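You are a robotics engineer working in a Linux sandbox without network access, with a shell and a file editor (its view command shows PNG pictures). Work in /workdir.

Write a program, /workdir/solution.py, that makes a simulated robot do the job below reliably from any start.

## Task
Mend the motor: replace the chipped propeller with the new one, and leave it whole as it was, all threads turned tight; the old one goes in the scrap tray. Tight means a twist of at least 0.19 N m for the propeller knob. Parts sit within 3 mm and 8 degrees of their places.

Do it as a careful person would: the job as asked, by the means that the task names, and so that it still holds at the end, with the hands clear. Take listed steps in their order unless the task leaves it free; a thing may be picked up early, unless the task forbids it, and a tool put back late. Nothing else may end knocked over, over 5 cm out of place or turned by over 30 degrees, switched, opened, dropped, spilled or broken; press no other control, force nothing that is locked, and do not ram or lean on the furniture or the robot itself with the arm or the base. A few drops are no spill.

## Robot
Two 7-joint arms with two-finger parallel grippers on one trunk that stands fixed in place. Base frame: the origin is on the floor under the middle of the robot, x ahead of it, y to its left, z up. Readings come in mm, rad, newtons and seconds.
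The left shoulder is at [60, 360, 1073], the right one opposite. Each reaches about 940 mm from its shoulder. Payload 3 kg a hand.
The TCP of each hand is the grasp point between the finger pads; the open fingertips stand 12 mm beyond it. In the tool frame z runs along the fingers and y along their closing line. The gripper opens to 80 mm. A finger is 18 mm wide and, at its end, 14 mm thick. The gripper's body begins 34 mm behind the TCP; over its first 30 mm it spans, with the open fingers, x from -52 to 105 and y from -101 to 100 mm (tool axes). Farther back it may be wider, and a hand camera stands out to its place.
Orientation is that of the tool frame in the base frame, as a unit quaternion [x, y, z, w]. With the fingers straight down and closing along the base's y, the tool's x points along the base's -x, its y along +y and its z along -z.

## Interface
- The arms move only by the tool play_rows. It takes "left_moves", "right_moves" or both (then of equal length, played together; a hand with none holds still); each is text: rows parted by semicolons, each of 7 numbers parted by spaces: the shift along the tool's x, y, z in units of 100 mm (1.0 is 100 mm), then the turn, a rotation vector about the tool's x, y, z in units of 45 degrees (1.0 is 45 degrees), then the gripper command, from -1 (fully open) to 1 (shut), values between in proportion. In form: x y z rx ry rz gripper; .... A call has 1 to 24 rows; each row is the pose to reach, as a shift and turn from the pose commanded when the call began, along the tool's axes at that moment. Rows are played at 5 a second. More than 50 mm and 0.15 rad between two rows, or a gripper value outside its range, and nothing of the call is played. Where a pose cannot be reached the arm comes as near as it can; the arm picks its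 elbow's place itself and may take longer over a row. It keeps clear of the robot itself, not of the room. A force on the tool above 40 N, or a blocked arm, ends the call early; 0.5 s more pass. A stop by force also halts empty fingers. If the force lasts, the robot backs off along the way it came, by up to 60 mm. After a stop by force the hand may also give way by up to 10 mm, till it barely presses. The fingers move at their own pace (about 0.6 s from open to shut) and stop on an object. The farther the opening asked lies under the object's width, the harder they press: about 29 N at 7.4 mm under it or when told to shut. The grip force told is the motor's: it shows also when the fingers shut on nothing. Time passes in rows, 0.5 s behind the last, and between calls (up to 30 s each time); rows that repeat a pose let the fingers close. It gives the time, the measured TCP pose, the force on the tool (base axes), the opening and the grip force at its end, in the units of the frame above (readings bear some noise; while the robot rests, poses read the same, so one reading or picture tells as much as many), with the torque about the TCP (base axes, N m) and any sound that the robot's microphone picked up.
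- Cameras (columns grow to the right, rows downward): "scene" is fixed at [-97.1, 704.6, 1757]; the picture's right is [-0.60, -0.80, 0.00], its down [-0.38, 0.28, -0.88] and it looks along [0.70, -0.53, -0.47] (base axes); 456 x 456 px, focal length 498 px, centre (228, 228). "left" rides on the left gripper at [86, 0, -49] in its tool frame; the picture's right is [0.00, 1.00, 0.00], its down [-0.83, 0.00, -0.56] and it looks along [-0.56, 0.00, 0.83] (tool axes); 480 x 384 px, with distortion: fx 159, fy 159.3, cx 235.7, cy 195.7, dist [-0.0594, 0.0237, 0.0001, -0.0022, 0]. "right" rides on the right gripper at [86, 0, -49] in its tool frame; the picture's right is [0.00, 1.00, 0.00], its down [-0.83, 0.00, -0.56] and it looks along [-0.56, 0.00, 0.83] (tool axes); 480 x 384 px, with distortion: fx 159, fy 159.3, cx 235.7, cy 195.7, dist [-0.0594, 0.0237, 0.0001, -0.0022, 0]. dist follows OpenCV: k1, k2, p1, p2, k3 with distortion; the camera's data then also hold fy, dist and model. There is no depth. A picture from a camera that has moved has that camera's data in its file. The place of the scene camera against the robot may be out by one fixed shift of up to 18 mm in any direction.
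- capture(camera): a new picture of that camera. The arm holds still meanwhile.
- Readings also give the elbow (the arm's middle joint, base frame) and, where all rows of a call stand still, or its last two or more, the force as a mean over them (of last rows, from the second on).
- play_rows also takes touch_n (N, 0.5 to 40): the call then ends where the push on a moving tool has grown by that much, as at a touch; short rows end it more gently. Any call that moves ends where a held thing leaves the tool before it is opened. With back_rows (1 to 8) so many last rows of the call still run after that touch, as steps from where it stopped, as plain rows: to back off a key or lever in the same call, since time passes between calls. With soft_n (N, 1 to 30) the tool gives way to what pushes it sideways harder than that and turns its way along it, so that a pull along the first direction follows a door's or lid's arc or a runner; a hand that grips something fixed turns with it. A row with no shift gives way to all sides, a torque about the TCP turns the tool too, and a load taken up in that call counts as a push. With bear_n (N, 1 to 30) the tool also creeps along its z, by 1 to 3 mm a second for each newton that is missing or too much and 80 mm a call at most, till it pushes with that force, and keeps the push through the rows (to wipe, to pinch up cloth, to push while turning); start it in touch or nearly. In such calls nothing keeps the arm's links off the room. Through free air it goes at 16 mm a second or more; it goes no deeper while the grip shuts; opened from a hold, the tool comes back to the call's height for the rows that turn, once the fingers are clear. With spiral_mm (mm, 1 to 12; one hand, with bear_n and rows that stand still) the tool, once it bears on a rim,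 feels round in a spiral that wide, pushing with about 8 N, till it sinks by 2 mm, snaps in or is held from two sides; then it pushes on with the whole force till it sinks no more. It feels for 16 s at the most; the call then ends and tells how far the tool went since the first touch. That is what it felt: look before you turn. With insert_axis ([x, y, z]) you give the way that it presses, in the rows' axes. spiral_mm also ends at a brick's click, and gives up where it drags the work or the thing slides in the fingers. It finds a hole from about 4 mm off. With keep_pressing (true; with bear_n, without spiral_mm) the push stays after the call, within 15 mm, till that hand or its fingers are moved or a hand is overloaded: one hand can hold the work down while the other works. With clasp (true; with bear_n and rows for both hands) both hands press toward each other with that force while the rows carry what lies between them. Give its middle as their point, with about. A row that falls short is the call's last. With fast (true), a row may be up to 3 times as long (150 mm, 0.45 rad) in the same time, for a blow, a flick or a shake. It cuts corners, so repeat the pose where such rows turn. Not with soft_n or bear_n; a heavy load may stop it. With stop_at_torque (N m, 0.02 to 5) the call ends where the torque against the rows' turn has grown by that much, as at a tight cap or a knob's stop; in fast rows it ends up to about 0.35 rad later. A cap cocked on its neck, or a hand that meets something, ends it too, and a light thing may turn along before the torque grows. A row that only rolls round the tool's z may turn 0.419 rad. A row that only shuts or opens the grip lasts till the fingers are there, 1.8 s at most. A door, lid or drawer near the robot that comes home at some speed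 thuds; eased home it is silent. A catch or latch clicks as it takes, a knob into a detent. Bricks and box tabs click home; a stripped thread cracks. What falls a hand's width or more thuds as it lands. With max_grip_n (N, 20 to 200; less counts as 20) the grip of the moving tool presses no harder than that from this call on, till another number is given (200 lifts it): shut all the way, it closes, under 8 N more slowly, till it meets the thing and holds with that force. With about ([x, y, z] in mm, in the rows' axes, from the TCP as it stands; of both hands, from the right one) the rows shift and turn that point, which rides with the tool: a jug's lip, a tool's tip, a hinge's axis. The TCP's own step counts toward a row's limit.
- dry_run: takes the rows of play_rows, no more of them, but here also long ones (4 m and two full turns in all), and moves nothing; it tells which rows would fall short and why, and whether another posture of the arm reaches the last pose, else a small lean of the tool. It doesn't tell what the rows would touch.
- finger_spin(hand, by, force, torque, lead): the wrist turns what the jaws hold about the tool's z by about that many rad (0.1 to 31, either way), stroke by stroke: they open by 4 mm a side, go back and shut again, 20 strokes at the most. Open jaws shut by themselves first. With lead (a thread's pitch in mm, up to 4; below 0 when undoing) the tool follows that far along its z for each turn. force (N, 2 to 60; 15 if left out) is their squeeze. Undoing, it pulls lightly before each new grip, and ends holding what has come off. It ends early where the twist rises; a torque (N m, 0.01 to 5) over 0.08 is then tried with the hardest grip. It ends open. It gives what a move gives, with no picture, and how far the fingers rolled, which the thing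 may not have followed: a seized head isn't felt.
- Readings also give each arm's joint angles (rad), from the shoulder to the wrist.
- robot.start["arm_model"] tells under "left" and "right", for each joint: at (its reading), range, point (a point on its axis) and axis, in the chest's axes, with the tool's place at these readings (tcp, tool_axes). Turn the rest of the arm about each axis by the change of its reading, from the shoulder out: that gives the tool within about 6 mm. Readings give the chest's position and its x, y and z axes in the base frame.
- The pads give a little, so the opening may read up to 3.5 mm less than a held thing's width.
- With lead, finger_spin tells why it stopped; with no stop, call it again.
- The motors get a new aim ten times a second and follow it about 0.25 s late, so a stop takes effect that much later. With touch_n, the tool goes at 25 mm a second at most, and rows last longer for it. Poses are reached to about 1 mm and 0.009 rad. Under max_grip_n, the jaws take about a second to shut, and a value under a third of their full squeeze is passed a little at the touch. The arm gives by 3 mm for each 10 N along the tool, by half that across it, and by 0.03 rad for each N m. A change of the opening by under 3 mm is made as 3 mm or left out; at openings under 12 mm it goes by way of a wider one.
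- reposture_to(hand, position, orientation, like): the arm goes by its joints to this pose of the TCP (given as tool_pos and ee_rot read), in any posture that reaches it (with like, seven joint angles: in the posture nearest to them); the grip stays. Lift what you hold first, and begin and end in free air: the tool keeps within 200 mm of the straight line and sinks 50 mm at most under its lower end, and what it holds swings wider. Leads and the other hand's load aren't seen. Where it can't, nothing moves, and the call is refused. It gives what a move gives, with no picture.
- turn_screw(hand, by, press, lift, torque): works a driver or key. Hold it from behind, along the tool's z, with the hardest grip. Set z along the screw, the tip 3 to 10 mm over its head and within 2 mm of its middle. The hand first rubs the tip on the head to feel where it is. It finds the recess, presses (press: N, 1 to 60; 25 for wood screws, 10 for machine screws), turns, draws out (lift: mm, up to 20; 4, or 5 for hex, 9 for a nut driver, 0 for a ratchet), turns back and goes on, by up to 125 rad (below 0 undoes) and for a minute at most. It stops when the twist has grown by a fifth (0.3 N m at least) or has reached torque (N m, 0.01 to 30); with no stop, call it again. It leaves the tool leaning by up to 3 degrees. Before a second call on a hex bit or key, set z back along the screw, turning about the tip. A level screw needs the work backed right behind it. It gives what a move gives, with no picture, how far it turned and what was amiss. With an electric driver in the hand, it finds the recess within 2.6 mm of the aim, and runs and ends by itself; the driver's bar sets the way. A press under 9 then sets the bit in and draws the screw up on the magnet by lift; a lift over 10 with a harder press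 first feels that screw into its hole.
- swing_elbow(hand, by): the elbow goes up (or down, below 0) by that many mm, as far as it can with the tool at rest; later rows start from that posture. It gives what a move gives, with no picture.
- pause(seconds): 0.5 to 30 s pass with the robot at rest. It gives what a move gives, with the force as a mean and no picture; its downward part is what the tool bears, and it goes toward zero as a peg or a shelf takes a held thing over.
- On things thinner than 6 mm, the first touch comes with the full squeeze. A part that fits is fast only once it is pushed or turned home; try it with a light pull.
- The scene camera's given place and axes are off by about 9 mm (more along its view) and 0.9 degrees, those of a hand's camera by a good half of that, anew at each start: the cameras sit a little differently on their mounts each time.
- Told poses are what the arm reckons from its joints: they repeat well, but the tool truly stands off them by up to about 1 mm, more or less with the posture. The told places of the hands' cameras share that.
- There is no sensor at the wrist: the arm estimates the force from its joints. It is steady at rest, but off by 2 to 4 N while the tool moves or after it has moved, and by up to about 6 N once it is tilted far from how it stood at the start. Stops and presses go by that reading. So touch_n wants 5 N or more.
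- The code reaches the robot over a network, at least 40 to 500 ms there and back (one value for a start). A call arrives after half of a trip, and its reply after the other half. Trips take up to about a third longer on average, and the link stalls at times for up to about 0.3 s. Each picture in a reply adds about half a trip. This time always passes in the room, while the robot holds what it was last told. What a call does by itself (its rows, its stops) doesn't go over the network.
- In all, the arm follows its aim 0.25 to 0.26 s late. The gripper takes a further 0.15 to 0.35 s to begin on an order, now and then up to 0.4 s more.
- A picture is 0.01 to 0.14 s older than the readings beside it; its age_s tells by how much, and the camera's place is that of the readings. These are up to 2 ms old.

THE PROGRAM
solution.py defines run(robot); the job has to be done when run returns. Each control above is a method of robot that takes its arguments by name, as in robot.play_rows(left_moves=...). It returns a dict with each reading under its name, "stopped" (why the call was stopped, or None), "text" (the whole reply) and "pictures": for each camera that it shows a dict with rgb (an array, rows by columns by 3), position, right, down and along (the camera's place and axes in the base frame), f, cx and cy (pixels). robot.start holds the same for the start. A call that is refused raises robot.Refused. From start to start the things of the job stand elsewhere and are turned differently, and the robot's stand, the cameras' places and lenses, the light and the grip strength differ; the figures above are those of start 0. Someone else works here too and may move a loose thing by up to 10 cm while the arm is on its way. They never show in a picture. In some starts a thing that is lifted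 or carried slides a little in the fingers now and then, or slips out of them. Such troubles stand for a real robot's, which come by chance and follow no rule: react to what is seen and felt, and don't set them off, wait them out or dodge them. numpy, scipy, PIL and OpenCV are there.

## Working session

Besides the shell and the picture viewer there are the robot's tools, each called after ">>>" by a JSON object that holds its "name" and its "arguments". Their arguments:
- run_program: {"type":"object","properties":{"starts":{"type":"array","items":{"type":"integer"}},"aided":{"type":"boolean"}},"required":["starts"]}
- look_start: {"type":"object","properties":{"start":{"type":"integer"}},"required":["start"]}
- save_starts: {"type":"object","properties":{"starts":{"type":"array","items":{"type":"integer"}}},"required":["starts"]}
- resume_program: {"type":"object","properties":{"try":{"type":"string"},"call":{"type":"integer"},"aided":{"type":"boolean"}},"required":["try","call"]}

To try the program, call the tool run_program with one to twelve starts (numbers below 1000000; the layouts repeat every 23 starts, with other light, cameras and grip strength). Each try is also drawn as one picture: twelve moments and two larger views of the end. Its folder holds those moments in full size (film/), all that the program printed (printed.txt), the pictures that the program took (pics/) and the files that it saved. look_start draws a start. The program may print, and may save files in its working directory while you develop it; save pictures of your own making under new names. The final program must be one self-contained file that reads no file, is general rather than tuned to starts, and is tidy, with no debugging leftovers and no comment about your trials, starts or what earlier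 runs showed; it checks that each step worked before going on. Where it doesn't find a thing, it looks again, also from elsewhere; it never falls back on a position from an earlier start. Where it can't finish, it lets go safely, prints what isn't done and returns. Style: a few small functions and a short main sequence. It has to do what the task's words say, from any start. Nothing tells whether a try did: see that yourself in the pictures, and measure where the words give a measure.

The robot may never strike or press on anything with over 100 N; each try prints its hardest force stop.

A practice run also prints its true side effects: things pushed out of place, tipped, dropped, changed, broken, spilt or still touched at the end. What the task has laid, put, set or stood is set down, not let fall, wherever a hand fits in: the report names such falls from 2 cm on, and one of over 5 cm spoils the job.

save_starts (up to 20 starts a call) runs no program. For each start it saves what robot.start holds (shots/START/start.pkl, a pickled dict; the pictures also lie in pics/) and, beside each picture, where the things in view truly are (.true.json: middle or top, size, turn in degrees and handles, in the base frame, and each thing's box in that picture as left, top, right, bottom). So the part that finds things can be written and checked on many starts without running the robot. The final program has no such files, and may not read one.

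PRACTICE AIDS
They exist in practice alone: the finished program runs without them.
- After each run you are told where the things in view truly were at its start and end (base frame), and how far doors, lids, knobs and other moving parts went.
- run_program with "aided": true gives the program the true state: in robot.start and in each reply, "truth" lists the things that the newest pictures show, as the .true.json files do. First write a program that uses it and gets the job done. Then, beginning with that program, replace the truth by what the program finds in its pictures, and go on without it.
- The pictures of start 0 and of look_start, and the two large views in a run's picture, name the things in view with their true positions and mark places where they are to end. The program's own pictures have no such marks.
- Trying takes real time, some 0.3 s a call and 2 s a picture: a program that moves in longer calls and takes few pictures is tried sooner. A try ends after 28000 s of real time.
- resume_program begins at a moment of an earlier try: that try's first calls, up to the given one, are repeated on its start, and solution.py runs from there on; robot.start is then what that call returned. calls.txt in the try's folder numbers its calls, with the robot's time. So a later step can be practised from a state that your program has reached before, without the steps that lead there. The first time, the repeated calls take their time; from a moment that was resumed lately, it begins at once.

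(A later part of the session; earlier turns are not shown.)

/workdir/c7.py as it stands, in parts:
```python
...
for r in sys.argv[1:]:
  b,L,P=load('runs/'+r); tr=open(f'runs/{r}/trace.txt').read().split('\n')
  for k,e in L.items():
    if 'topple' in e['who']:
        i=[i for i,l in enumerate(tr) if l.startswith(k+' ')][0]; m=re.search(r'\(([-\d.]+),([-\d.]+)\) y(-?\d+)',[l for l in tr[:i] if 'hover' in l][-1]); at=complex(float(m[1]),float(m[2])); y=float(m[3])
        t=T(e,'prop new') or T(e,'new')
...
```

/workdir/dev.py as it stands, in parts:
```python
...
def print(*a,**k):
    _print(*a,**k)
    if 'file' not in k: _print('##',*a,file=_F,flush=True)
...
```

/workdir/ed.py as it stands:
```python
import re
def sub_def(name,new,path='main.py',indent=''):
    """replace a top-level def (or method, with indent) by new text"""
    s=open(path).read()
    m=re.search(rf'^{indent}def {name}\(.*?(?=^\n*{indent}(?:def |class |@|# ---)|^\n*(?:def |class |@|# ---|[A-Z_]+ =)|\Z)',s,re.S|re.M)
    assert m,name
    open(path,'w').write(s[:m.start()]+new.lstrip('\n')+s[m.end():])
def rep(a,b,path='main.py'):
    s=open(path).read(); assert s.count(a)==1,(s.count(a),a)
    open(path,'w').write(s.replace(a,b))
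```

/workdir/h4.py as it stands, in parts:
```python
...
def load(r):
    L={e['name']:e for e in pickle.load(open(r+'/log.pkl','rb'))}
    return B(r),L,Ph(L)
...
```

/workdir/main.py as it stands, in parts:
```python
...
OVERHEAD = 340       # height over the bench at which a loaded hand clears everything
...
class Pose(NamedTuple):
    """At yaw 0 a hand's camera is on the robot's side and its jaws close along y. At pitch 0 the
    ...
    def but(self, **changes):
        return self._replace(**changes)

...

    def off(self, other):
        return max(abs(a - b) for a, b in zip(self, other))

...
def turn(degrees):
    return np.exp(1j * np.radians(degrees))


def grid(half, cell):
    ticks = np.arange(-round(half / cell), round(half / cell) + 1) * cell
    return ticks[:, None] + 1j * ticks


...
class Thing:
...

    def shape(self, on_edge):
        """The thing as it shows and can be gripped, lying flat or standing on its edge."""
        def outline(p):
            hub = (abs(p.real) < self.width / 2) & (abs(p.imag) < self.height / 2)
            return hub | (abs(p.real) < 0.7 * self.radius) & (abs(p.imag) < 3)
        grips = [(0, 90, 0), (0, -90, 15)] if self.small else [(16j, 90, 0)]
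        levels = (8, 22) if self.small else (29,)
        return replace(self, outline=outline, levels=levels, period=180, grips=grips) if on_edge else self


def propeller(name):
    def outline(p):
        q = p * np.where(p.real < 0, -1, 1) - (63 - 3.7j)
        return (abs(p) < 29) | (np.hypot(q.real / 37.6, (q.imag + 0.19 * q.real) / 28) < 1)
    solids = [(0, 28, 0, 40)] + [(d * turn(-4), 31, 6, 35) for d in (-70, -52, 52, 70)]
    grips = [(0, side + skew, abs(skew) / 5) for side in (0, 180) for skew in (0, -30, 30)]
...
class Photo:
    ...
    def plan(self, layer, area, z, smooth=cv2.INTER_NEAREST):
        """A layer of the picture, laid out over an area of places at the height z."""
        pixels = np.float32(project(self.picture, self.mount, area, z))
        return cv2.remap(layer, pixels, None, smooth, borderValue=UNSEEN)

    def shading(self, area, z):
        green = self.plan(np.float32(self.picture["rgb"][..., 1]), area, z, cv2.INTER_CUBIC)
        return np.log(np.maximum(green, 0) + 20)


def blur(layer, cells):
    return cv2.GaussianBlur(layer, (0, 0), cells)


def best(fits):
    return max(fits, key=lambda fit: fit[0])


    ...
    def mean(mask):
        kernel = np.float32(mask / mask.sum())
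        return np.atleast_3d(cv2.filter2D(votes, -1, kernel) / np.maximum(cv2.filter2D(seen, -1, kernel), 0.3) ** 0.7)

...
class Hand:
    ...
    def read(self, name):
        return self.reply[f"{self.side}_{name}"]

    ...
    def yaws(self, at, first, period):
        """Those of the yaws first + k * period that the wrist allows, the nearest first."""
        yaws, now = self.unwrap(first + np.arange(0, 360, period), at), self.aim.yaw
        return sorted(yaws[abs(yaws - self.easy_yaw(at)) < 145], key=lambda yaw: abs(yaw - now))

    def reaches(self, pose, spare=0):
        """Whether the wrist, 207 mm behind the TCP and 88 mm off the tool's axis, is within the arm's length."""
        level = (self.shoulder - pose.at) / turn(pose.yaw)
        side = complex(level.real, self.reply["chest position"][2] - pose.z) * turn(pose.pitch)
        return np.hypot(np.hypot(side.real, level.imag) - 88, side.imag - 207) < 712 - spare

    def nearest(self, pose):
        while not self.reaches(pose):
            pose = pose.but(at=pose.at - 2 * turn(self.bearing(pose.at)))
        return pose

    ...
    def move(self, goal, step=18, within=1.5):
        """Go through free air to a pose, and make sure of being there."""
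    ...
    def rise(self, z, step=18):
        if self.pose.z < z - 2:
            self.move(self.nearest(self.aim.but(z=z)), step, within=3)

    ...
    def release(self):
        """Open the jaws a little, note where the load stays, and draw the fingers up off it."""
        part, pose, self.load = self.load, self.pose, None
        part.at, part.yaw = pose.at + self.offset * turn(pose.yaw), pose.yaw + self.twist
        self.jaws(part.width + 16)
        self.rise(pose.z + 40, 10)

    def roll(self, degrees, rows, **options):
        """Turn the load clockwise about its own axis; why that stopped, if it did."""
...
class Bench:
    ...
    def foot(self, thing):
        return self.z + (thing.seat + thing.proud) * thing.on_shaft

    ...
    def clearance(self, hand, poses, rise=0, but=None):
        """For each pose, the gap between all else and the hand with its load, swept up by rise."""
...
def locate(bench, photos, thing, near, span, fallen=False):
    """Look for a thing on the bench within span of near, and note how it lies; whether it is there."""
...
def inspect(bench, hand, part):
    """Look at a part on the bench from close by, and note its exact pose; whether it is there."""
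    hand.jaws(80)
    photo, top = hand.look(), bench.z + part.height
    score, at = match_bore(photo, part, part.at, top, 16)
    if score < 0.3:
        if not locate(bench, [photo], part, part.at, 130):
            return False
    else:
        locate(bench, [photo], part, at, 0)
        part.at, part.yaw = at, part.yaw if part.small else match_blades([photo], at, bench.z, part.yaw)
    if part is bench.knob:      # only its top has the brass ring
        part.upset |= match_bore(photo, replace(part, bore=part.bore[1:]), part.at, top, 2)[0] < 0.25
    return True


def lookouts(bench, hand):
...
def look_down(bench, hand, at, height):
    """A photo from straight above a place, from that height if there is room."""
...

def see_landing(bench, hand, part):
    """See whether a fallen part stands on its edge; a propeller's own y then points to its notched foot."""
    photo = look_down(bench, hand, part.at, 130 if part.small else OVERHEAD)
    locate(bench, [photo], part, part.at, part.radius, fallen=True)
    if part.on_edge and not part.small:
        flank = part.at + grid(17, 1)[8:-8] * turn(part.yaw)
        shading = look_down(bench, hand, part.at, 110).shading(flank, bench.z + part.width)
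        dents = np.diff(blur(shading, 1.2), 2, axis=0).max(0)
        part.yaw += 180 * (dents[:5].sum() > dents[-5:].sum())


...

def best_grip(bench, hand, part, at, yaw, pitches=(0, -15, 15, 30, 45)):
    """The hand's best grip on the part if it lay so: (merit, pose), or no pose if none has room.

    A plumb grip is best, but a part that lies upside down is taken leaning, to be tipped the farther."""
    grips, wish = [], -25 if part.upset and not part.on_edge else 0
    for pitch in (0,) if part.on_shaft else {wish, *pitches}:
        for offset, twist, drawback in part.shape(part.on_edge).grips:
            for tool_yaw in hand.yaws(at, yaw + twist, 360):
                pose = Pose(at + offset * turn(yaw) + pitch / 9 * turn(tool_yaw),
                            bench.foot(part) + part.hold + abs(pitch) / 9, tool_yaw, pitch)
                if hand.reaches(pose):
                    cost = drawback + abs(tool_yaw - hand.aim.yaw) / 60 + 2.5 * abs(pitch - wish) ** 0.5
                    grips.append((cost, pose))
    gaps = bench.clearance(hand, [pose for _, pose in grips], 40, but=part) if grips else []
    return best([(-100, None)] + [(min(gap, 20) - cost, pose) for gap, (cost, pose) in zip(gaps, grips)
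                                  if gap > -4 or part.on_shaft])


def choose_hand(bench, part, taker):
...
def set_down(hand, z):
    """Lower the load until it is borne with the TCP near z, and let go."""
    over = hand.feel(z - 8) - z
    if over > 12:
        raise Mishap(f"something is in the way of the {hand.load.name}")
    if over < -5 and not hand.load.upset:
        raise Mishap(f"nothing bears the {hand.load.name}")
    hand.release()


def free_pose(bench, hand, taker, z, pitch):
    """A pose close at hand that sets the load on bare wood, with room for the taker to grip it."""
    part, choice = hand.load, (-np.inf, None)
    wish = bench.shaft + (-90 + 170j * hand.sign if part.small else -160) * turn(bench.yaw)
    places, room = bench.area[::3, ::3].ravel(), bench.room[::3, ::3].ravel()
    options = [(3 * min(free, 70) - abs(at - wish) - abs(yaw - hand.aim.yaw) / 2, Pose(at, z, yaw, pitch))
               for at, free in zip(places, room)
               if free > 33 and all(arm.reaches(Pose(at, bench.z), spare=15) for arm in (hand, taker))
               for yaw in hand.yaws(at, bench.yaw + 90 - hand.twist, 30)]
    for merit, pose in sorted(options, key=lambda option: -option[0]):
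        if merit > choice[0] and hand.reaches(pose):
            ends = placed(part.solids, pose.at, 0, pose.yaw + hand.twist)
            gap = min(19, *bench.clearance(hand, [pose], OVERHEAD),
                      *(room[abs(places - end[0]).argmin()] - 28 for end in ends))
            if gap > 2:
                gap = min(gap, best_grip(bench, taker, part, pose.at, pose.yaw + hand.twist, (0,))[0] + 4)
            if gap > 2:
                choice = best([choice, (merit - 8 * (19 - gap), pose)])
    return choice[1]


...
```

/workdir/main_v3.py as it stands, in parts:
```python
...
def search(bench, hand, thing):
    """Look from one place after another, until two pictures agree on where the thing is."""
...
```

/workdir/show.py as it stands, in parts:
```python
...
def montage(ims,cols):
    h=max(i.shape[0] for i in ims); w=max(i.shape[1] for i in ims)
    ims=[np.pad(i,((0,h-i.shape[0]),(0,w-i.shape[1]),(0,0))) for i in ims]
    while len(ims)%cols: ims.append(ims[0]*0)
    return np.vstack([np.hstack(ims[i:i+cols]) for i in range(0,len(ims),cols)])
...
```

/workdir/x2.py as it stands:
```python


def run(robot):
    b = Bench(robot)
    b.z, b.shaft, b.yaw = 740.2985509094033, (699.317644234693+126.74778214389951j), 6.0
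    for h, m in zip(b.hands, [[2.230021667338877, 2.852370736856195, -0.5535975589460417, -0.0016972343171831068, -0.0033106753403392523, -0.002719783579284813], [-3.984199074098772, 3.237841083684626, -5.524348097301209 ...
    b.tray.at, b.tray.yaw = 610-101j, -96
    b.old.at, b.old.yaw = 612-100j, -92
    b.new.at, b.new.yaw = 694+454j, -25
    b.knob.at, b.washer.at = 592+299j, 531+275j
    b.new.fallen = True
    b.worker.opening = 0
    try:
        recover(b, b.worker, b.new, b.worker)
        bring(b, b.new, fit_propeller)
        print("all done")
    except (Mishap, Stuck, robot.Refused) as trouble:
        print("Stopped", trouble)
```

```bash
cd /workdir && grep -v -e 'lookouts' -e 'locate scrap' -e 'locate chipped' -e 'locate knob' -e 'locate washer' runs/027_start59/trace.txt | sed -e 's/F \[[^]]*\] Tz [-0-9.]* //' -e 's/\.0\([],]\)/\1/g' | cut -c1-150 | sed -n 1,110p
```

```text
1 recover l t651 [746, 252.9, 1120.7] y0.2 w 70.9 0.2   
  > locate new propeller False n2 s600 [0.29, 0.6] (694,454.0) y-25.0 T[659, 416, 769] y-48.0 t88
  > locate new propeller True n3 s600 [0.36, 0.63] (660.8,419.7) y-113.0 EDGE UPSET T[659, 416, 769] y-48.0 t88
10 look_down/travel l t672 [746.6, 420.1, 1079.2] y0.2 w 79.9 0.1   
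11 see_landing/look_down capture left
  > locate new propeller True n1 s102 [0.02, 0.87] (657.9,416.1) y-51.0 EDGE UPSET T[659, 416, 769] y-48.0 t88
12 look_down/travel l t676 [743.6, 416.6, 850.5] y0.2 w 79.9 0.1   
13 see_landing/look_down capture left
14 hover/travel l t678 [670.4, 426.2, 813] y39.2 w 79.9 0.0   
  > hover new propeller (670.3,426.2) y39 p0 gap 64
15 take/grip_part l t679 [670.4, 426.5, 813] y39.0 w 70.9 0.1   
16 take/grip_part l t682 [670.5, 426.6, 773.1] y39.0 w 70.9 0.1 touch_n=7  
17 take/grip_part l t684 [670.4, 426.6, 773.1] y39.0 w 55.4 35.3   
18 take l t685 [670.1, 425.8, 813.3] y39.0 w 55.4 35.2   T[658, 415, 809] y-48.0 t88
19 set_aside/travel l t688 [669.9, 426.8, 1079.8] y39.0 w 55.4 35.7   T[658, 416, 1075] y-48.0 t88
20 set_aside/travel l t693 [551.8, 196, 1080.1] y-115.4 p47 w 55.4 34.1   T[558, 210, 1087] y159.0 t45
21 set_aside/travel l t694 [530.4, 154.4, 1079.6] y-144.2 p55 w 55.4 34.8   T[541, 163, 1089] y131.0 t37
22 set_aside/travel l t698 [530.8, 154.2, 820.1] y-144.0 p55 w 55.4 34.1   T[542, 163, 829] y131.0 t37
23 set_aside/set_down l t701 [530.8, 154.3, 766.9] y-144.0 p55 w 55.4 34.3 touch_n=7  T[542, 163, 776] y131.0 t37
24 set_aside/set_down l t703 [530.8, 154.3, 766.9] y-144.0 p55 w 70.4 0.0   
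25 set_aside/set_down l t704 [530.8, 154.8, 806.4] y-144.0 p55 w 70.4 0.1   
  > locate new propeller True n2 s600 [0.22, 0.71] (555.8,183.2) y-238.0 EDGE UPSET T[558, 177, 769] y124.0 t88
32 look_down/travel l t720 [641.7, 183.4, 1080.4] y-0.0 w 79.9 0.0   
33 see_landing/look_down capture left
  > locate new propeller True n1 s102 [0.53, 0.77] (557.2,178.2) y-238.0 EDGE UPSET T[558, 177, 769] y124.0 t88
34 look_down/travel l t725 [514.3, 103.7, 1079.9] y-120.3 w 79.9 0.0   
35 look_down/travel l t728 [514.4, 104, 850.6] y-120.1 w 79.9 0.0   
36 see_landing/look_down capture left
37 hover/travel l t730 [541.1, 168.7, 816.3] y-148.0 p30 w 79.9 0.0   
  > hover new propeller (540.8,167.9) y-148 p30 gap 33
38 take/grip_part l t732 [540.8, 168, 816.4] y-148.2 p30 w 70.9 0.1   
39 take/grip_part l t734 [540.4, 167.7, 798.2] y-148.0 p30 w 70.9 0.1 touch_n=7 ['touch'] 
40 take/grip_part l t735 [540.6, 167.3, 798.3] y-148.0 p30 w 70.9 0.5 touch_n=7 ['touch'] 
41 take/grip_part l t736 [540.7, 168.3, 797.9] y-148.0 p30 w 0.0 24.4   
## Trying again: the fingers missed the new propeller.
42 recover l t738 [540.6, 168.3, 797.9] y-148.0 p30 w 71.1 0.0   
43 recover l t739 [540.6, 168.1, 817.4] y-148.0 p30 w 71.1 0.0   
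  > locate new propeller True n2 s600 [0.26, 0.73] (567.9,189.7) y-240.0 EDGE UPSET T[570, 185, 769] y123.0 t88
50 look_down/travel l t758 [654.8, 189.1, 1078.7] y0.5 w 79.9 0.1   
51 see_landing/look_down capture left
  > locate new propeller True n1 s102 [0.05, 0.73] (569.3,186.7) y-240.0 EDGE UPSET T[570, 185, 769] y123.0 t88
52 look_down/travel l t763 [528.2, 110.5, 1078.2] y-120.0 w 79.9 0.0   
53 look_down/travel l t767 [527, 112.6, 849.3] y-119.8 w 79.9 0.0   
54 see_landing/look_down capture left
55 hover/travel l t769 [552.7, 177.5, 816.5] y-149.8 p30 w 79.9 0.2   
  > hover new propeller (552.6,177.1) y-150 p30 gap 20
56 take/grip_part l t770 [552.7, 177.7, 816.5] y-149.8 p30 w 70.9 0.1   
57 take/grip_part l t772 [553, 178, 798.8] y-149.7 p30 w 70.9 0.1 touch_n=7 ['touch'] 
58 take/grip_part l t773 [553, 177.4, 798.2] y-149.6 p30 w 70.9 0.0 touch_n=7 ['touch'] 
59 take/grip_part l t774 [552.4, 177.5, 799.6] y-149.7 p30 w 45.5 1.3  ['stopped in row 1 (left hand): the force on the tool passed its limit at 40 N 
## Trying again: the fingers missed the new propeller.
60 recover l t775 [552.9, 177.6, 798.8] y-149.6 p30 w 70.7 0.2   
61 recover l t777 [553.2, 177.4, 817.2] y-149.6 p30 w 70.7 0.0   
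  > locate new propeller True n2 s600 [0.29, 0.75] (569.3,193.8) y-240.0 EDGE UPSET T[571, 188, 769] y122.0 t88
69 look_down/travel l t802 [654.6, 192.5, 1081.3] y0.1 w 79.7 0.1   
70 see_landing/look_down capture left
  > locate new propeller True n1 s102 [0.04, 0.73] (570.8,190.3) y-242.0 EDGE UPSET T[571, 188, 769] y122.0 t88
71 look_down/travel l t807 [527.3, 115.4, 1081.3] y-120.0 w 79.7 0.0   
72 look_down/travel l t810 [527.6, 114.7, 850.9] y-120.1 w 79.7 0.0   
73 see_landing/look_down capture left
74 hover/travel l t812 [532.7, 200.4, 816.6] y-152.4 p30 w 79.7 0.1   
75 hover/travel l t813 [553.5, 179.9, 817.6] y-152.2 p30 w 79.7 0.2   
  > hover new propeller (553.7,181.2) y-152 p30 gap 18
76 take/grip_part l t814 [553.5, 179.9, 817.7] y-152.2 p30 w 70.7 0.0   
77 take/grip_part l t817 [553.7, 180.2, 777] y-151.8 p30 w 70.7 0.0 touch_n=7  
78 take/grip_part l t819 [553.7, 180.1, 777.2] y-151.7 p30 w 55.3 34.5   
79 take l t821 [553.5, 180.3, 818.2] y-151.7 p30 w 55.3 35.3   T[570, 190, 809] y122.0 t88
80 set_aside/travel l t822 [504.2, 131.1, 818] y-151.8 p30 w 55.3 34.8   T[520, 141, 809] y122.0 t88
81 set_aside/travel l t824 [508.8, 174.3, 820.4] y-143.7 p55 w 55.3 34.5   T[525, 188, 821] y131.0 t63
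82 set_aside/travel l t825 [530.4, 153, 820.2] y-143.7 p55 w 55.3 34.4   T[547, 166, 821] y131.0 t63
83 set_aside/set_down l t828 [530.5, 153, 775.1] y-143.7 p55 w 55.3 34.8 touch_n=7 ['touch'] T[547, 167, 773] y130.0 t67
84 set_aside/set_down l t830 [530.5, 153, 775.1] y-143.7 p55 w 55.3 34.9 touch_n=7 ['touch'] T[547, 167, 773] y130.0 t67
85 set_aside/set_down l t831 [530.5, 153, 775.2] y-144.0 p55 w 70.2 0.0   
86 set_aside/set_down l t832 [530.3, 153.5, 814.8] y-143.8 p54 w 70.2 0.0   
  > locate new propeller True n2 s600 [0.38, 0.68] (554.3,185.3) y-233.7 EDGE UPSET T[559, 178, 769] y128.0 t88
94 look_down/travel l t850 [639.7, 185.2, 1080.9] y-0.3 w 79.9 0.0   
95 see_landing/look_down capture left
  > locate new propeller True n1 s102 [0.53, 0.76] (557.9,178.2) y-233.7 EDGE UPSET T[559, 178, 769] y128.0 t88
96 look_down/travel l t854 [515.1, 103.9, 1080.3] y-120.3 w 79.9 0.0   
97 look_down/travel l t858 [514.3, 103.8, 849.6] y-120.1 w 79.9 0.0   
98 see_landing/look_down capture left
99 hover/travel l t860 [542.2, 166.5, 816.6] y-144.0 p30 w 79.9 0.1   
  > hover new propeller (542.3,166.8) y-144 p30 gap 34
100 take/grip_part l t861 [542.4, 166.7, 816.3] y-143.5 p30 w 70.9 0.0   
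101 take/grip_part l t863 [542.4, 166.8, 798.2] y-143.5 p30 w 70.9 0.1 touch_n=7 ['touch'] 
102 take/grip_part l t864 [542, 166.4, 797.6] y-143.9 p30 w 70.9 0.1 touch_n=7 ['touch'] 
103 take/grip_part l t866 [541.9, 166.6, 797.6] y-143.7 p30 w 0.0 27.0   
## Trying again: the fingers missed the new propeller.
104 recover l t868 [541.9, 166.6, 797.6] y-143.7 p30 w 70.6 0.1   
105 recover l t869 [542.4, 166.1, 818.8] y-143.7 p30 w 70.6 0.1   
  > locate new propeller True n2 s600 [0.28, 0.75] (570.8,191.7) y-239.7 EDGE UPSET T[572, 186, 769] y122.0 t88
112 look_down/travel l t887 [658.5, 191.1, 1080.1] y0.3 w 79.6 0.0   
113 see_landing/look_down capture left
  > locate new propeller True n1 s102 [0.05, 0.78] (570.8,188.2) y-242.7 EDGE UPSET T[572, 186, 769] y122.0 t88
114 look_down/travel l t892 [529.7, 112.7, 1080.8] y-119.7 w 79.6 0.1   
115 look_down/travel l t895 [528.8, 113.5, 850.5] y-119.6 w 79.6 0.0   
116 see_landing/look_down capture left
117 hover/travel l t897 [532.2, 200.5, 816.7] y-152.3 p30 w 79.6 0.1   
118 hover/travel l t898 [553.8, 179.2, 816.7] y-152.3 p30 w 79.6 0.1   
  > hover new propeller (553.6,179.3) y-153 p30 gap 18
119 take/grip_part l t899 [553.8, 179, 816.7] y-152.4 p30 w 70.6 0.1   
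120 take/grip_part l t902 [553.7, 178.7, 793.1] y-152.2 p30 w 70.6 0.1 touch_n=7 ['touch'] 
121 take/grip_part l t903 [553.3, 179.6, 776.4] y-152.6 p30 w 70.6 0.1 touch_n=7  
122 take/grip_part l t905 [553.1, 179.5, 776.4] y-152.6 p30 w 55.3 34.7   
123 take l t906 [553, 179.8, 815.6] y-152.6 p30 w 55.3 34.5   T[570, 190, 808] y121.0 t88
124 set_aside/travel l t908 [483.4, 179.8, 816.6] y-152.6 p30 w 55.3 34.6   T[500, 190, 809] y121.0 t88
125 set_aside/travel l t910 [509.4, 175.9, 820.3] y-144.5 p55 w 55.3 35.1   T[526, 189, 822] y130.0 t63
126 set_aside/travel l t911 [530.7, 155.7, 820.3] y-144.6 p55 w 55.3 35.5   T[547, 169, 821] y130.0 t63
127 set_aside/set_down l t915 [531.2, 155.5, 772.5] y-144.5 p55 w 55.3 34.4 touch_n=7 ['touch'] T[548, 169, 774] y130.0 t63
128 set_aside/set_down l t916 [530.3, 155.3, 772.5] y-144.5 p55 w 55.3 35.3 touch_n=7 ['touch'] T[547, 169, 774] y130.0 t62
```

View /workdir/runs/027_start59/film.png

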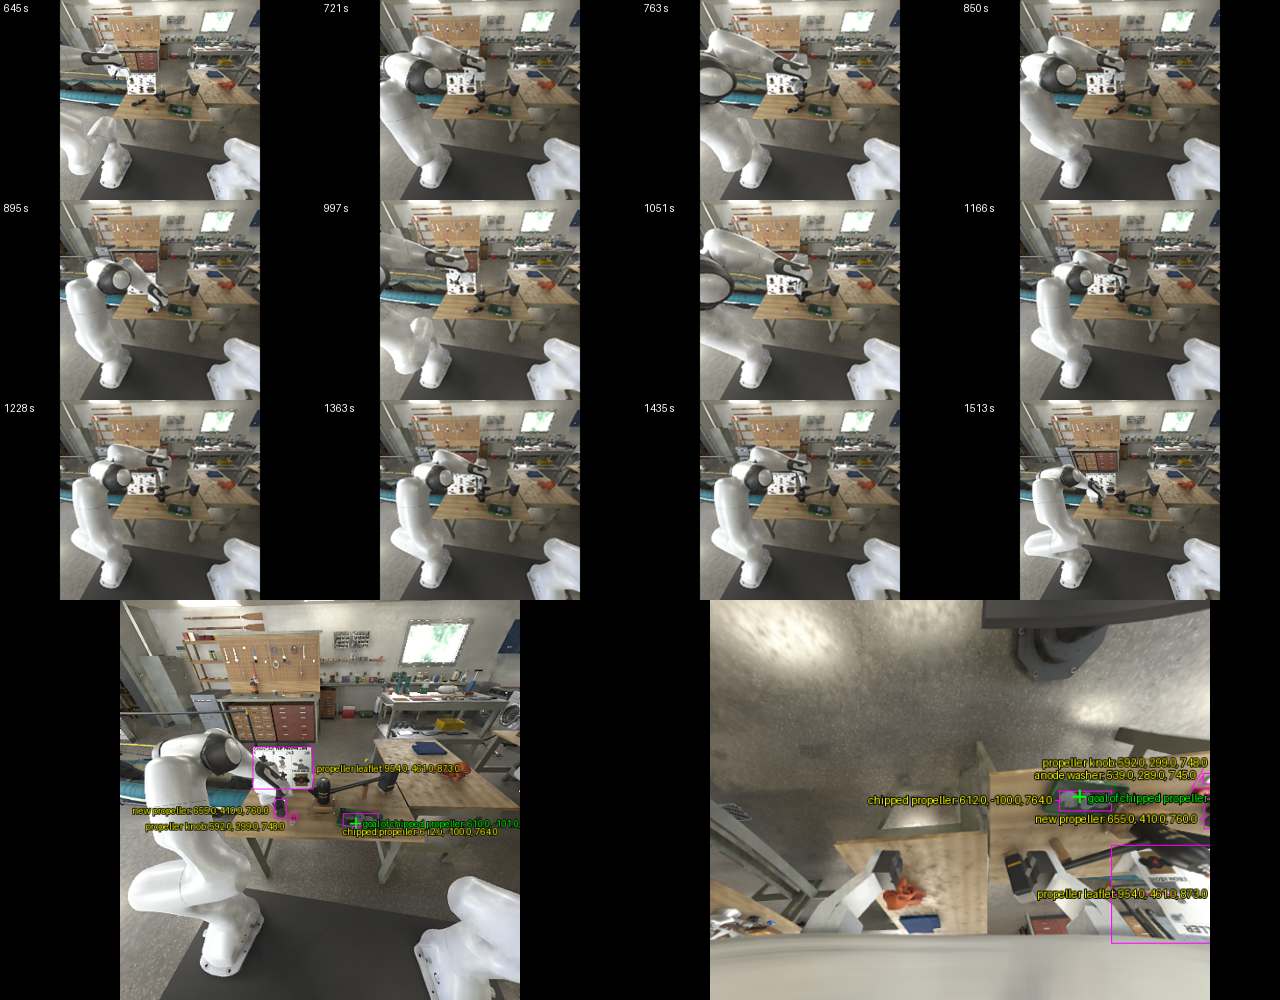

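```bash
cd /workdir && grep -v -e 'lookouts' -e 'locate scrap' -e 'locate chipped' -e 'locate knob' -e 'locate washer' -e look_down -e capture runs/027_start59/trace.txt | sed -e 's/F \[[^]]*\] Tz [-0-9.]* //' -e 's/\.0\([],]\)/\1/g' -e 's/new propeller//' | cut -c1-140 | awk '/^128 /{f=1} f' | grep -e '>' -e '##' -e 'set_down' | head -70
```

```text
128 set_aside/set_down l t916 [530.3, 155.3, 772.5] y-144.5 p55 w 55.3 35.3 touch_n=7 ['touch'] T[547, 169, 774] y130.0 t62
129 set_aside/set_down l t917 [530.3, 155.3, 772.5] y-144.6 p55 w 70.4 0.0   
130 set_aside/set_down l t919 [530.7, 155.7, 812] y-144.5 p55 w 70.4 0.1   
  > locate  True n2 s600 [0.28, 0.66] (549.9,181.7) y-229.9 EDGE UPSET T[554, 178, 769] y129.0 t88
  > locate  True n1 s102 [0.53, 0.75] (553.5,178.2) y-231.9 EDGE UPSET T[554, 178, 769] y129.0 t88
  > hover  (539.6,167.3) y-142 p15 gap 18
## Trying again: the fingers missed the .
  > locate  True n2 s600 [0.26, 0.78] (561.4,188.2) y-249.9 EDGE UPSET T[563, 182, 769] y113.0 t88
  > locate  True n1 s102 [0.39, 0.74] (561.4,183.2) y-252.9 EDGE UPSET T[563, 182, 769] y113.0 t88
  > hover  (542.9,177.5) y-163 p30 gap 27
## Trying again: the  slipped out of the fingers.
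  > locate  True n2 s600 [0.78, 0.55] (566.4,188.2) y-241.9 T[562, 186, 769] y113.0 t88
  > locate  True n1 s102 [0.8, 0.69] (569.3,183.8) y-241.9 T[562, 186, 769] y113.0 t88
  > hover  (567.9,184.7) y-32 p-15 gap 27
  > locate  True n1 s0 [0.66] (564.7,185.6) y-241.9 T[562, 186, 769] y113.0 t88
  > inspect  True bore [0.42] (570.5,181.2) y-235.4 T[562, 186, 769] y113.0 t88
  > hover  (569,181.9) y-25 p-15 gap 27
188 set_aside/set_down l t1032 [506.6, 105.1, 775.7] y-53.7 p-15 w 55.6 35.1 touch_n=7 ['touch'] T[506, 106, 760] y83.0 t180
189 set_aside/set_down l t1033 [506.6, 104.9, 775.7] y-53.7 p-15 w 55.6 35.0 touch_n=7 ['touch'] T[506, 106, 760] y83.0 t180
190 set_aside/set_down l t1034 [506.7, 104.7, 775.7] y-53.7 p-15 w 69.7 0.1   
191 set_aside/set_down l t1036 [505.6, 105.1, 816.4] y-53.7 p-15 w 69.7 0.0   
  > hover  (507.3,104.7) y-84 p0 gap 27
  > locate  True n1 s0 [0.54] (513.6,108.0) y-264.7 T[506, 106, 760] y82.0 t180
  > inspect  True bore [0.5] (506.3,105.1) y-272.7 T[506, 106, 760] y82.0 t180
  > hover  (506.3,105.1) y-93 p0 gap 25
  > see_hole bore 0.50 offset (-0,0.4) T[506, 106, 760] y82.0 t180
  > see_hole bore 0.44 offset (-0.2,0.2) T[700, 129, 1067] y91.0 t179
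  > probe  proud 7.3
  > hover  (699.3,126.7) y-84 p0 gap 1
  > probe  proud 7.0
  > hover  (699.3,126.7) y-88 p0 gap 1
  > probe  proud 7.4
  > hover  (699.3,126.7) y-80 p0 gap 1
  > probe  proud 7.3
  > hover  (699.3,126.7) y-92 p0 gap 1
  > probe  proud 7.2
  > hover  (699.3,126.7) y-76 p0 gap 1
  > probe  proud 7.4
  > hover  (699.3,126.7) y-95 p0 gap 1
  > probe  proud 7.3
## Trying again: the  isn't on its seat.
  > probe  proud 7.4
  > hover  (699.3,126.7) y-71 p0 gap 1
312 set_aside/set_down l t1256 [505.6, 104.1, 773.7] y-84.1 w 56.0 35.4 touch_n=7 ['touch'] T[506, 105, 760] y92.0 t180
313 set_aside/set_down l t1258 [505.9, 104, 773.5] y-84.2 w 56.0 34.7 touch_n=7 ['touch'] T[506, 105, 760] y92.0 t180
314 set_aside/set_down l t1259 [504.9, 103.7, 773.5] y-84.2 w 69.8 0.0   
315 set_aside/set_down l t1261 [504.8, 104.6, 813.7] y-84.2 w 69.8 0.0   
  > hover  (505.9,104.5) y-84 p0 gap 28
  > locate  True n1 s0 [0.45] (512.2,106.8) y-256.0 T[505, 105, 760] y92.0 t180
  > inspect  True bore [0.45] (504.9,103.9) y-255.0 T[505, 105, 760] y92.0 t180
  > hover  (504.9,103.9) y-75 p0 gap 27
  > see_hole bore 0.41 offset (0.4,-0.1) T[504, 105, 760] y93.0 t180
  > see_hole bore 0.40 offset (-0.4,0.0) T[700, 127, 1067] y84.0 t179
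  > probe  proud 7.1
  > hover  (699.3,126.7) y-84 p0 gap 1
  > probe  proud 7.2
  > hover  (699.3,126.7) y-88 p0 gap 1
  > probe  proud 7.4
  > hover  (699.3,126.7) y-80 p0 gap 1
  > probe  proud 7.2
  > hover  (699.3,126.7) y-93 p0 gap 1
  > probe  proud 7.3
  > hover  (699.3,126.7) y-77 p0 gap 1
  > probe  proud 7.2
  > hover  (699.3,126.7) y-96 p0 gap 1
  > probe  proud 7.3
## Trying again: the  isn't on its seat.
  > probe  proud 7.3
  > hover  (699.3,126.7) y-72 p0 gap 1
437 set_aside/set_down l t1479 [505.4, 107.2, 787.5] y-83.5 w 55.4 35.6 touch_n=7 ['touch'] T[505, 108, 760] y85.0 t179
```

```bash
cd /workdir; grep -v -e 'lookouts' -e 'locate scrap' -e 'locate chipped' -e 'locate knob' -e 'locate washer' -e look_down runs/027_start59/trace.txt | sed -e 's/F \[[^]]*\] Tz [-0-9.]* //' -e 's/\.0\([],]\)/\1/g' -e 's/new propeller//' | cut -c1-150 | awk '/^157 /{f=1} /^188 /{f=0} /^428 /{f=1} /^444 /{f=0} f'
```

```text
428 take/grip_part l t1461 [698.7, 127.3, 1003.6] y-72.0 w 70.9 0.1 touch_n=7  
429 take/grip_part l t1463 [698.7, 127.2, 1003.7] y-72.0 w 56.0 35.2   
430 take l t1466 [699.3, 127.2, 1078] y-72.0 w 55.4 34.7   T[699, 127, 1051] y96.0 t179
431 take l t1467 [699.4, 127, 1070.6] y-72.6 w 55.4 34.8   T[699, 127, 1043] y95.0 t179
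432 take l t1468 [699.2, 126.6, 1074.2] y-72.2 w 55.4 35.0   T[699, 127, 1047] y96.0 t179
433 set_aside/travel l t1470 [769.2, 127.3, 1074.7] y-72.2 w 55.4 35.0   T[769, 127, 1047] y96.0 t179
434 set_aside/travel l t1470 [769.3, 127, 1079.7] y-72.2 w 55.4 34.6   T[769, 127, 1052] y96.0 t179
435 set_aside/travel l t1473 [504.7, 105.8, 1080.9] y-83.7 w 55.4 34.7   T[505, 106, 1054] y84.0 t179
436 set_aside/travel l t1476 [504.9, 106.4, 818.5] y-83.7 w 55.4 34.4   T[505, 107, 791] y84.0 t179
437 set_aside/set_down l t1479 [505.4, 107.2, 787.5] y-83.5 w 55.4 35.6 touch_n=7 ['touch'] T[505, 108, 760] y85.0 t179
438 set_aside/set_down l t1480 [504.7, 107.1, 787.4] y-83.7 w 55.4 34.3 touch_n=7 ['touch'] T[505, 108, 760] y84.0 t179
## Trying again: something is in the way of the .
439 recover l t1482 [504.1, 107.7, 818.3] y-83.7 w 55.4 35.1   T[504, 108, 791] y85.0 t179
440 set_aside/travel l t1485 [505.4, 107.5, 1080.2] y-83.7 w 55.4 34.6   T[505, 108, 1053] y85.0 t179
441 set_aside/travel l t1487 [678.5, 335.9, 1080.5] y-83.7 w 55.4 34.8   T[678, 337, 1053] y85.0 t179
442 set_aside/travel l t1491 [677.6, 335.9, 817.8] y-83.7 w 55.4 35.4   T[677, 337, 791] y85.0 t179
443 set_aside/set_down l t1494 [678.3, 335.5, 787.4] y-83.7 w 55.4 34.4 touch_n=7 ['touch'] T[678, 336, 760] y85.0 t179
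```

```bash
cd /workdir && grep -v -e 'lookouts' -e 'locate scrap' -e 'locate chipped' -e 'locate knob' -e 'locate washer' -e look_down runs/027_start59/trace.txt | sed -e 's/F \[[^]]*\] Tz [-0-9.]* //' -e 's/\.0\([],]\)/\1/g' -e 's/new propeller//' | cut -c1-150 | grep -B6 -A18 'slipped out' | head -30; cat show.py | head -30
```

```text
162 hover/travel l t983 [542.3, 177.7, 816.2] y-163.0 p30 w 79.9 0.0   
  > hover  (542.9,177.5) y-163 p30 gap 27
163 take/grip_part l t984 [542.3, 177.9, 815.9] y-163.0 p30 w 70.9 0.1   
164 take/grip_part l t987 [542.6, 178, 776.5] y-163.0 p30 w 70.9 0.0 touch_n=7  
165 take/grip_part l t989 [542.5, 177.9, 776.5] y-162.8 p30 w 55.3 35.5   
166 take l t990 [542.2, 178.3, 815.8] y-162.9 p30 w 45.4 0.0  ['stopped in row 4 (left hand): the held thing left the tool; the commanded pose is now 
## Trying again: the  slipped out of the fingers.
167 recover l t992 [542.1, 178.3, 815.7] y-163.1 p30 w 70.9 0.0   
168 recover l t992 [542, 178.2, 818.4] y-163.1 p30 w 70.9 0.0   
  > locate  True n2 s600 [0.78, 0.55] (566.4,188.2) y-241.9 T[562, 186, 769] y113.0 t88
  > locate  True n1 s102 [0.8, 0.69] (569.3,183.8) y-241.9 T[562, 186, 769] y113.0 t88
178 hover/travel l t1013 [567.6, 184.3, 1080.6] y-32.0 p-16 w 79.9 0.2   
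179 hover/travel l t1017 [568.5, 183.7, 815.7] y-31.9 p-15 w 79.9 0.0   
  > hover  (567.9,184.7) y-32 p-15 gap 27
180 approach/inspect capture left
  > locate  True n1 s0 [0.66] (564.7,185.6) y-241.9 T[562, 186, 769] y113.0 t88
  > inspect  True bore [0.42] (570.5,181.2) y-235.4 T[562, 186, 769] y113.0 t88
181 hover/travel l t1018 [569.7, 181.4, 815.6] y-25.4 p-15 w 79.9 0.1   
  > hover  (569,181.9) y-25 p-15 gap 27
182 take/grip_part l t1020 [569.8, 181.6, 815.6] y-25.5 p-15 w 70.9 0.0   
183 take/grip_part l t1023 [569.9, 181.1, 775.9] y-25.4 p-15 w 70.9 0.2 touch_n=7  
184 take/grip_part l t1024 [569.8, 181.1, 775.8] y-25.4 p-15 w 55.6 34.9   
185 take l t1026 [569.5, 181.5, 816.3] y-25.4 p-15 w 55.6 35.4   T[569, 182, 800] y111.0 t180
186 set_aside/travel l t1027 [499, 181.2, 816.5] y-25.4 p-15 w 55.6 35.0   T[498, 182, 801] y111.0 t180
187 set_aside/travel l t1029 [506.4, 105.6, 819.1] y-53.8 p-15 w 55.6 34.9   T[506, 107, 803] y82.0 t180
import sys,pickle,cv2,numpy as np
# show.py run names... : crop+zoom montage
def montage(ims,cols):
    h=max(i.shape[0] for i in ims); w=max(i.shape[1] for i in ims)
    ims=[np.pad(i,((0,h-i.shape[0]),(0,w-i.shape[1]),(0,0))) for i in ims]
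    while len(ims)%cols: ims.append(ims[0]*0)
    return np.vstack([np.hstack(ims[i:i+cols]) for i in range(0,len(ims),cols)])
if __name__=='__main__':
    L=pickle.load(open(sys.argv[1]+'/log.pkl','rb'))
    x0,y0,x1,y1,z,cols=map(float,sys.argv[2].split(','))
    names=sys.argv[3:]
    ims=[]
    for e in L:
        if names and e['name'] not in names: continue
        im=cv2.resize(e['pic']['rgb'][int(y0):int(y1),int(x0):int(x1)],None,fx=z,fy=z,interpolation=cv2.INTER_CUBIC).copy()
        cv2.putText(im,e['name'],(5,20),0,0.7,(255,255,0),2); ims.append(im)
    cv2.imwrite('v/a.png',montage(ims,int(cols))[...,::-1])
```

```bash
cd /workdir && cat > c8.py <<'EOF'
from h4 import *
from show import montage
ims=[]
def slot(photo,at,yaw,z):
    sh=photo.shading(at+grid(23,1)[11:-11]*turn(yaw),z)
    d=np.diff(blur(sh,1.2),2,axis=0).max(0)
    return np.median(np.r_[d[:12],d[-12:]])
for r in sorted(sum((glob.glob('runs/'+a+'*') for a in sys.argv[1:]),[])):
  b,L,P=load(r); tr=open(f'{r}/trace.txt').read().split('\n'); o=[]
  for k,e in L.items():
    if 'inspect' in e['who']:
        i=[i for i,l in enumerate(tr) if l.startswith(k+' ')][0]; l=[l for l in tr[i:] if '> inspect' in l][0]
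        if 'new prop' not in l or 'True' not in l: continue
        m=re.search(r'\(([-\d.]+),([-\d.]+)\) y(-?\d+)',l); at=complex(float(m[1]),float(m[2])); y=float(m[3])
        s=slot(P[k],at,y,780); o.append(int(s*1000))
        im=P[k].plan(P[k].picture['rgb'],at+grid(35,.5)*turn(y),780,cv2.INTER_CUBIC); im=np.uint8(255*(im/255)**.7)
        cv2.putText(im,f'{r[5:8]} {r[14:]} {o[-1]}',(3,12),0,.4,(255,255,0)); ims.append((s,im))
  print(r[5:],o,end='; ')
ims.sort(key=lambda a:-a[0])
cv2.imwrite('v/a.png',montage([i for _,i in ims[:7]],7)[...,::-1])
EOF
python3 c8.py 027 022 021
```

```text
021_start32 [12, 9]; 021_start33 [15, 14, 9, 8]; 021_start39 [7, 3]; 021_start40 [3]; 021_start41 [4, 5]; 021_start42 [5, 4, 3]; 021_start43 [4, 5]; 021_start44 [7, 12, 7]; 021_start45 [5]; 021_start46 [6, 9]; 021_start47 [4]; 021_start48 [17]; 022_start49 [2]; 022_start50 [4]; 022_start51 [6, 4]; 022_start52 [9]; 022_start53 [3, 5]; 022_start54 [3]; 022_start55 [7]; 022_start56 [10, 7]; 022_start57 [6]; 022_start58 [3]; 022_start59 [3, 1, 0, 7, 0, 5, 2, 0, 3, 0, 4, 2, 0, 4, 0, 6, 1, 0, 3, 0, 5]; 022_start60 [11]; 027_start59 [133, 189, 175]; 
```

View /workdir/v/a.png

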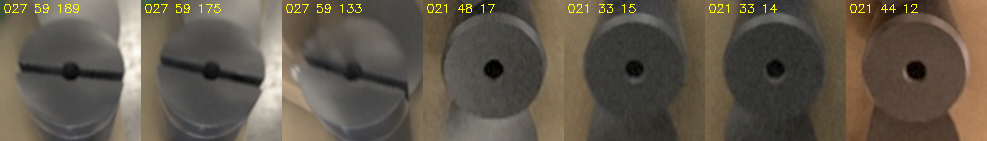

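```bash
cd /workdir && cat > e1.py <<'EOF'
from ed import *
import re
s=open('main.py').read(); open('main.py','w').write(re.sub(r'\n{4,}','\n\n\n',s))
rep('''    def off(self, other):''','''    def back(self, by):
        """Drawn back along the fingers."""
        slant = by * turn(self.pitch)
        return self.but(at=self.at + slant.imag * turn(self.yaw), z=self.z + slant.real)

    def off(self, other):''')
rep('''and draw the fingers up off it."""''','''and draw the fingers off it."""''')
rep('''        self.rise(pose.z + 40, 10)

''','''        self.move(self.nearest(self.aim.but(z=pose.z).back(40)), 10, within=3)

''')
rep('''    def shading(self, area, z):
        green = self.plan(np.float32(self.picture["rgb"][..., 1]), area, z, cv2.INTER_CUBIC)
        return np.log(np.maximum(green, 0) + 20)
''','''    def shading(self, area, z):
        green = self.plan(np.float32(self.picture["rgb"][..., 1]), area, z, cv2.INTER_CUBIC)
        return np.log(np.maximum(green, 0) + 20)

    def slot(self, part, z):
        """How plainly the slot in a propeller's foot shows at the height z, towards its own -y and +y."""
        dents = np.diff(blur(self.shading(part.at + grid(17, 1)[8:-8] * turn(part.yaw), z), 1.2), 2, axis=0).max(0)
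        return dents[:5].mean(), dents[-5:].mean()
''')
sub_def('see_landing','''def see_landing(bench, hand, part):
    """See whether a fallen part stands on its edge; a propeller's own y is then made to point to its foot."""
    photo = look_down(bench, hand, part.at, 130 if part.small else OVERHEAD)
    locate(bench, [photo], part, part.at, part.radius, fallen=True)
    if part.on_edge and not part.small:
        part.yaw += 180 * np.argmin(look_down(bench, hand, part.at, 110).slot(part, bench.z + part.width))
''')
rep('''part.at, top, 2)[0] < 0.25
''','''part.at, top, 2)[0] < 0.25
    elif part is bench.new:
        part.upset |= min(photo.slot(part, top)) > 0.05
''')
sub_def('shape','''    def shape(self, on_edge):
        """The thing as it shows, lying flat or standing on its edge."""
        def outline(p):
            hub = (abs(p.real) < self.width / 2) & (abs(p.imag) < self.height / 2)
            return hub | (abs(p.real) < 0.7 * self.radius) & (abs(p.imag) < 3)
        return replace(self, outline=outline, levels=(8, 22) if self.small else (29,), period=180) if on_edge else self

    def handholds(self):
        """Its grips as it lies, and the TCP's height for them. An upset propeller is taken by its foot."""
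        if self.on_edge:
            return [(0, 90, 0), (0, -90, 15)] if self.small else [(18j, 90, 0)], self.hold
        if self.upset and not self.small:
            return [(0, 90, 0), (0, -90, 0)], self.hold + 6
        return self.grips, self.hold
''',indent='    ')
sub_def('best_grip','''def best_grip(bench, hand, part, at, yaw, pitches=(0, -15, 15, 30, 45)):
    """The hand's best grip on the part if it lay so: (merit, pose), or no pose if none has room.

    A plumb grip is best, but a part that lies upside down is taken leaning, to be tipped the farther."""
    handholds, hold = part.handholds()
    grips, wish = [], -25 if part.upset and not part.on_edge else 0
    for pitch in (0,) if part.on_shaft else {wish, *pitches}:
        for offset, twist, drawback in handholds:
            for tool_yaw in hand.yaws(at, yaw + twist, 360):
                pose = Pose(at + offset * turn(yaw) + pitch / 9 * turn(tool_yaw),
                            bench.foot(part) + hold + abs(pitch) / 9, tool_yaw, pitch)
                if hand.reaches(pose):
                    cost = drawback + abs(tool_yaw - hand.aim.yaw) / 60 + 2.5 * abs(pitch - wish) ** 0.5
                    grips.append((cost, pose))
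    gaps = bench.clearance(hand, [pose for _, pose in grips], 40, but=part) if grips else []
    return best([(-100, None)] + [(min(gap, 20) - cost, pose) for gap, (cost, pose) in zip(gaps, grips)
                                  if gap > -4 or part.on_shaft])
''')
rep('''*bench.clearance(hand, [pose], OVERHEAD),''','''*bench.clearance(hand, [pose, pose.back(40), pose.but(pitch=0)], OVERHEAD),''')
rep('''    if over > 12:
''','''    if over > (12 if hand.load.small else 17):
''')
EOF
python3 e1.py && sed -i 's/b.new.at, b.new.yaw = 694+454j, -25/b.new.at, b.new.yaw = 506+106j, 82/; s/b.worker.opening = 0/b.worker.opening = 70/' x2.py && cat main.py x2.py dev.py > solution.py && python3 -c "import solution"
```

```text
(no output)
```

>>> {"name": "resume_program", "arguments": {"try": "027_start59", "call": 191, "aided": true}}

```text
start 59: the program ran to its end; ended at 733 s after 63 calls; force stops 0; side effects: none; picture: runs/028_start59/film.png
truly, at the start (base frame, mm): new propeller middle [694.0, 454.0, 760.0], turned -25.0 degrees; anode washer middle [699.0, 127.0, 1008.0], turned -84.0 degrees; propeller knob middle [700.0, 124.0, 1022.0], turned -84.0 degrees; chipped propeller middle [699.0, 127.0, 983.0], turned -84.0 degrees; scrap tray top [610.0, -101.0, 744.0], turned -96.0 degrees
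truly, at the end (base frame, mm): new propeller middle [699.0, 127.0, 983.0], turned 96.0 degrees; anode washer middle [531.0, 275.0, 745.0], turned -107.0 degrees; propeller knob middle [592.0, 299.0, 748.0], turned -2.0 degrees; chipped propeller middle [612.0, -100.0, 764.0], turned -92.0 degrees; scrap tray top [610.0, -101.0, 744.0], turned -96.0 degrees; scrap tray middle [610.0, -101.0, 754.0], turned -96.0 degrees
all done
```

```bash
cd /workdir && cat > t2.sh <<'EOF'
grep -v -e 'lookouts' -e 'locate scrap' -e 'locate chipped' -e 'locate knob' -e 'locate washer' -e look_down -e capture runs/$1/trace.txt | sed -e 's/F \[[^]]*\] Tz [-0-9.]* //' -e 's/\.0\([],]\)/\1/g' -e 's/new propeller//' | cut -c1-140 | grep -e '>' -e '##' -e 'set_down' -e 'grip_part.*touch' | head -${2:-40}
EOF
chmod +x t2.sh; ./t2.sh 028_start59; sed -n 406,410p runs/027_start59/calls.txt | cut -c1-160
```

```text
  > locate  False n2 s600 [0.28, 0.59] (506,106.0) y82.0 T[659, 416, 769] y-48.0 t88
  > locate  False n3 s600 [0.36, 0.62] (506,106.0) y82.0 T[659, 416, 769] y-48.0 t88
  > locate  False n4 s600 [0.36, 0.62] (506,106.0) y82.0 T[659, 416, 769] y-48.0 t88
  > locate  True n5 s600 [0.36, 0.78] (657.9,421.7) y135.0 EDGE UPSET T[659, 416, 769] y-48.0 t88
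  > locate  True n1 s102 [0.03, 0.85] (657.9,415.3) y129.0 EDGE UPSET T[659, 416, 769] y-48.0 t88
  > hover  (671.8,426.6) y39 p0 gap 64
21 take/grip_part l t645 [671.8, 426.8, 774.2] y39.0 w 70.9 0.0 touch_n=7  
28 set_aside/set_down l t665 [530.1, 154.2, 767.3] y-144.5 p55 w 55.4 35.0 touch_n=7  T[541, 164, 778] y130.0 t33
29 set_aside/set_down l t666 [530.1, 154.1, 767.2] y-144.5 p55 w 70.6 0.0   
30 set_aside/set_down l t668 [503.4, 134.6, 790.7] y-144.6 p55 w 70.6 0.2   
  > locate  True n2 s600 [0.69, 0.65] (520.8,143.8) y-232.0 T[517, 145, 760] y132.0 t0
  > locate  True n1 s102 [0.69, 0.69] (520.8,143.8) y-232.0 T[517, 145, 760] y132.0 t0
  > hover  (520.8,143.8) y-52 p0 gap 27
  > locate  True n1 s0 [0.67] (521.5,139.0) y-230.0 T[517, 145, 760] y132.0 t0
  > inspect  True bore [0.61] (517.2,144.8) y-227.7 T[517, 145, 760] y132.0 t0
  > hover  (517.2,144.8) y-48 p0 gap 35
43 take/grip_part l t695 [516.1, 145.2, 773.5] y-48.2 w 70.9 0.1 touch_n=7  
  > see_hole bore 0.61 offset (0.3,0.6) T[517, 145, 760] y132.0 t0
  > see_hole bore 0.50 offset (-1.6,-0.0) T[700, 127, 1066] y96.0 t0
  > probe  proud 0.7
## all done
406 1033.3 s play_rows
407 1034.5 s play_rows
408 1036.0 s play_rows
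409 1037.8 s play_rows
410 1039.1 s play_rows
```

>>> {"name": "resume_program", "arguments": {"try": "027_start59", "call": 408, "aided": true}}

```text
start 59: the program ran to its end; ended at 1457 s after 169 calls; force stops 0; side effects: none; picture: runs/029_start59/film.png
truly, at the start (base frame, mm): new propeller middle [694.0, 454.0, 760.0], turned -25.0 degrees; anode washer middle [699.0, 127.0, 1008.0], turned -84.0 degrees; propeller knob middle [700.0, 124.0, 1022.0], turned -84.0 degrees; chipped propeller middle [699.0, 127.0, 983.0], turned -84.0 degrees; scrap tray top [610.0, -101.0, 744.0], turned -96.0 degrees
truly, at the end (base frame, mm): new propeller middle [460.0, 364.0, 767.0], turned -114.0 degrees; anode washer middle [567.0, 305.0, 745.0], turned -104.0 degrees; propeller knob middle [606.0, 298.0, 748.0], turned -17.0 degrees; chipped propeller middle [612.0, -100.0, 764.0], turned -92.0 degrees; scrap tray top [610.0, -101.0, 744.0], turned -96.0 degrees; scrap tray middle [610.0, -101.0, 754.0], turned -96.0 degrees
Trying again: the fingers missed the new propeller.
Trying again: the fingers missed the new propeller.
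Trying again: the fingers missed the new propeller.
Trying again: the fingers missed the new propeller.
Stopped the new propeller is not to be found
```

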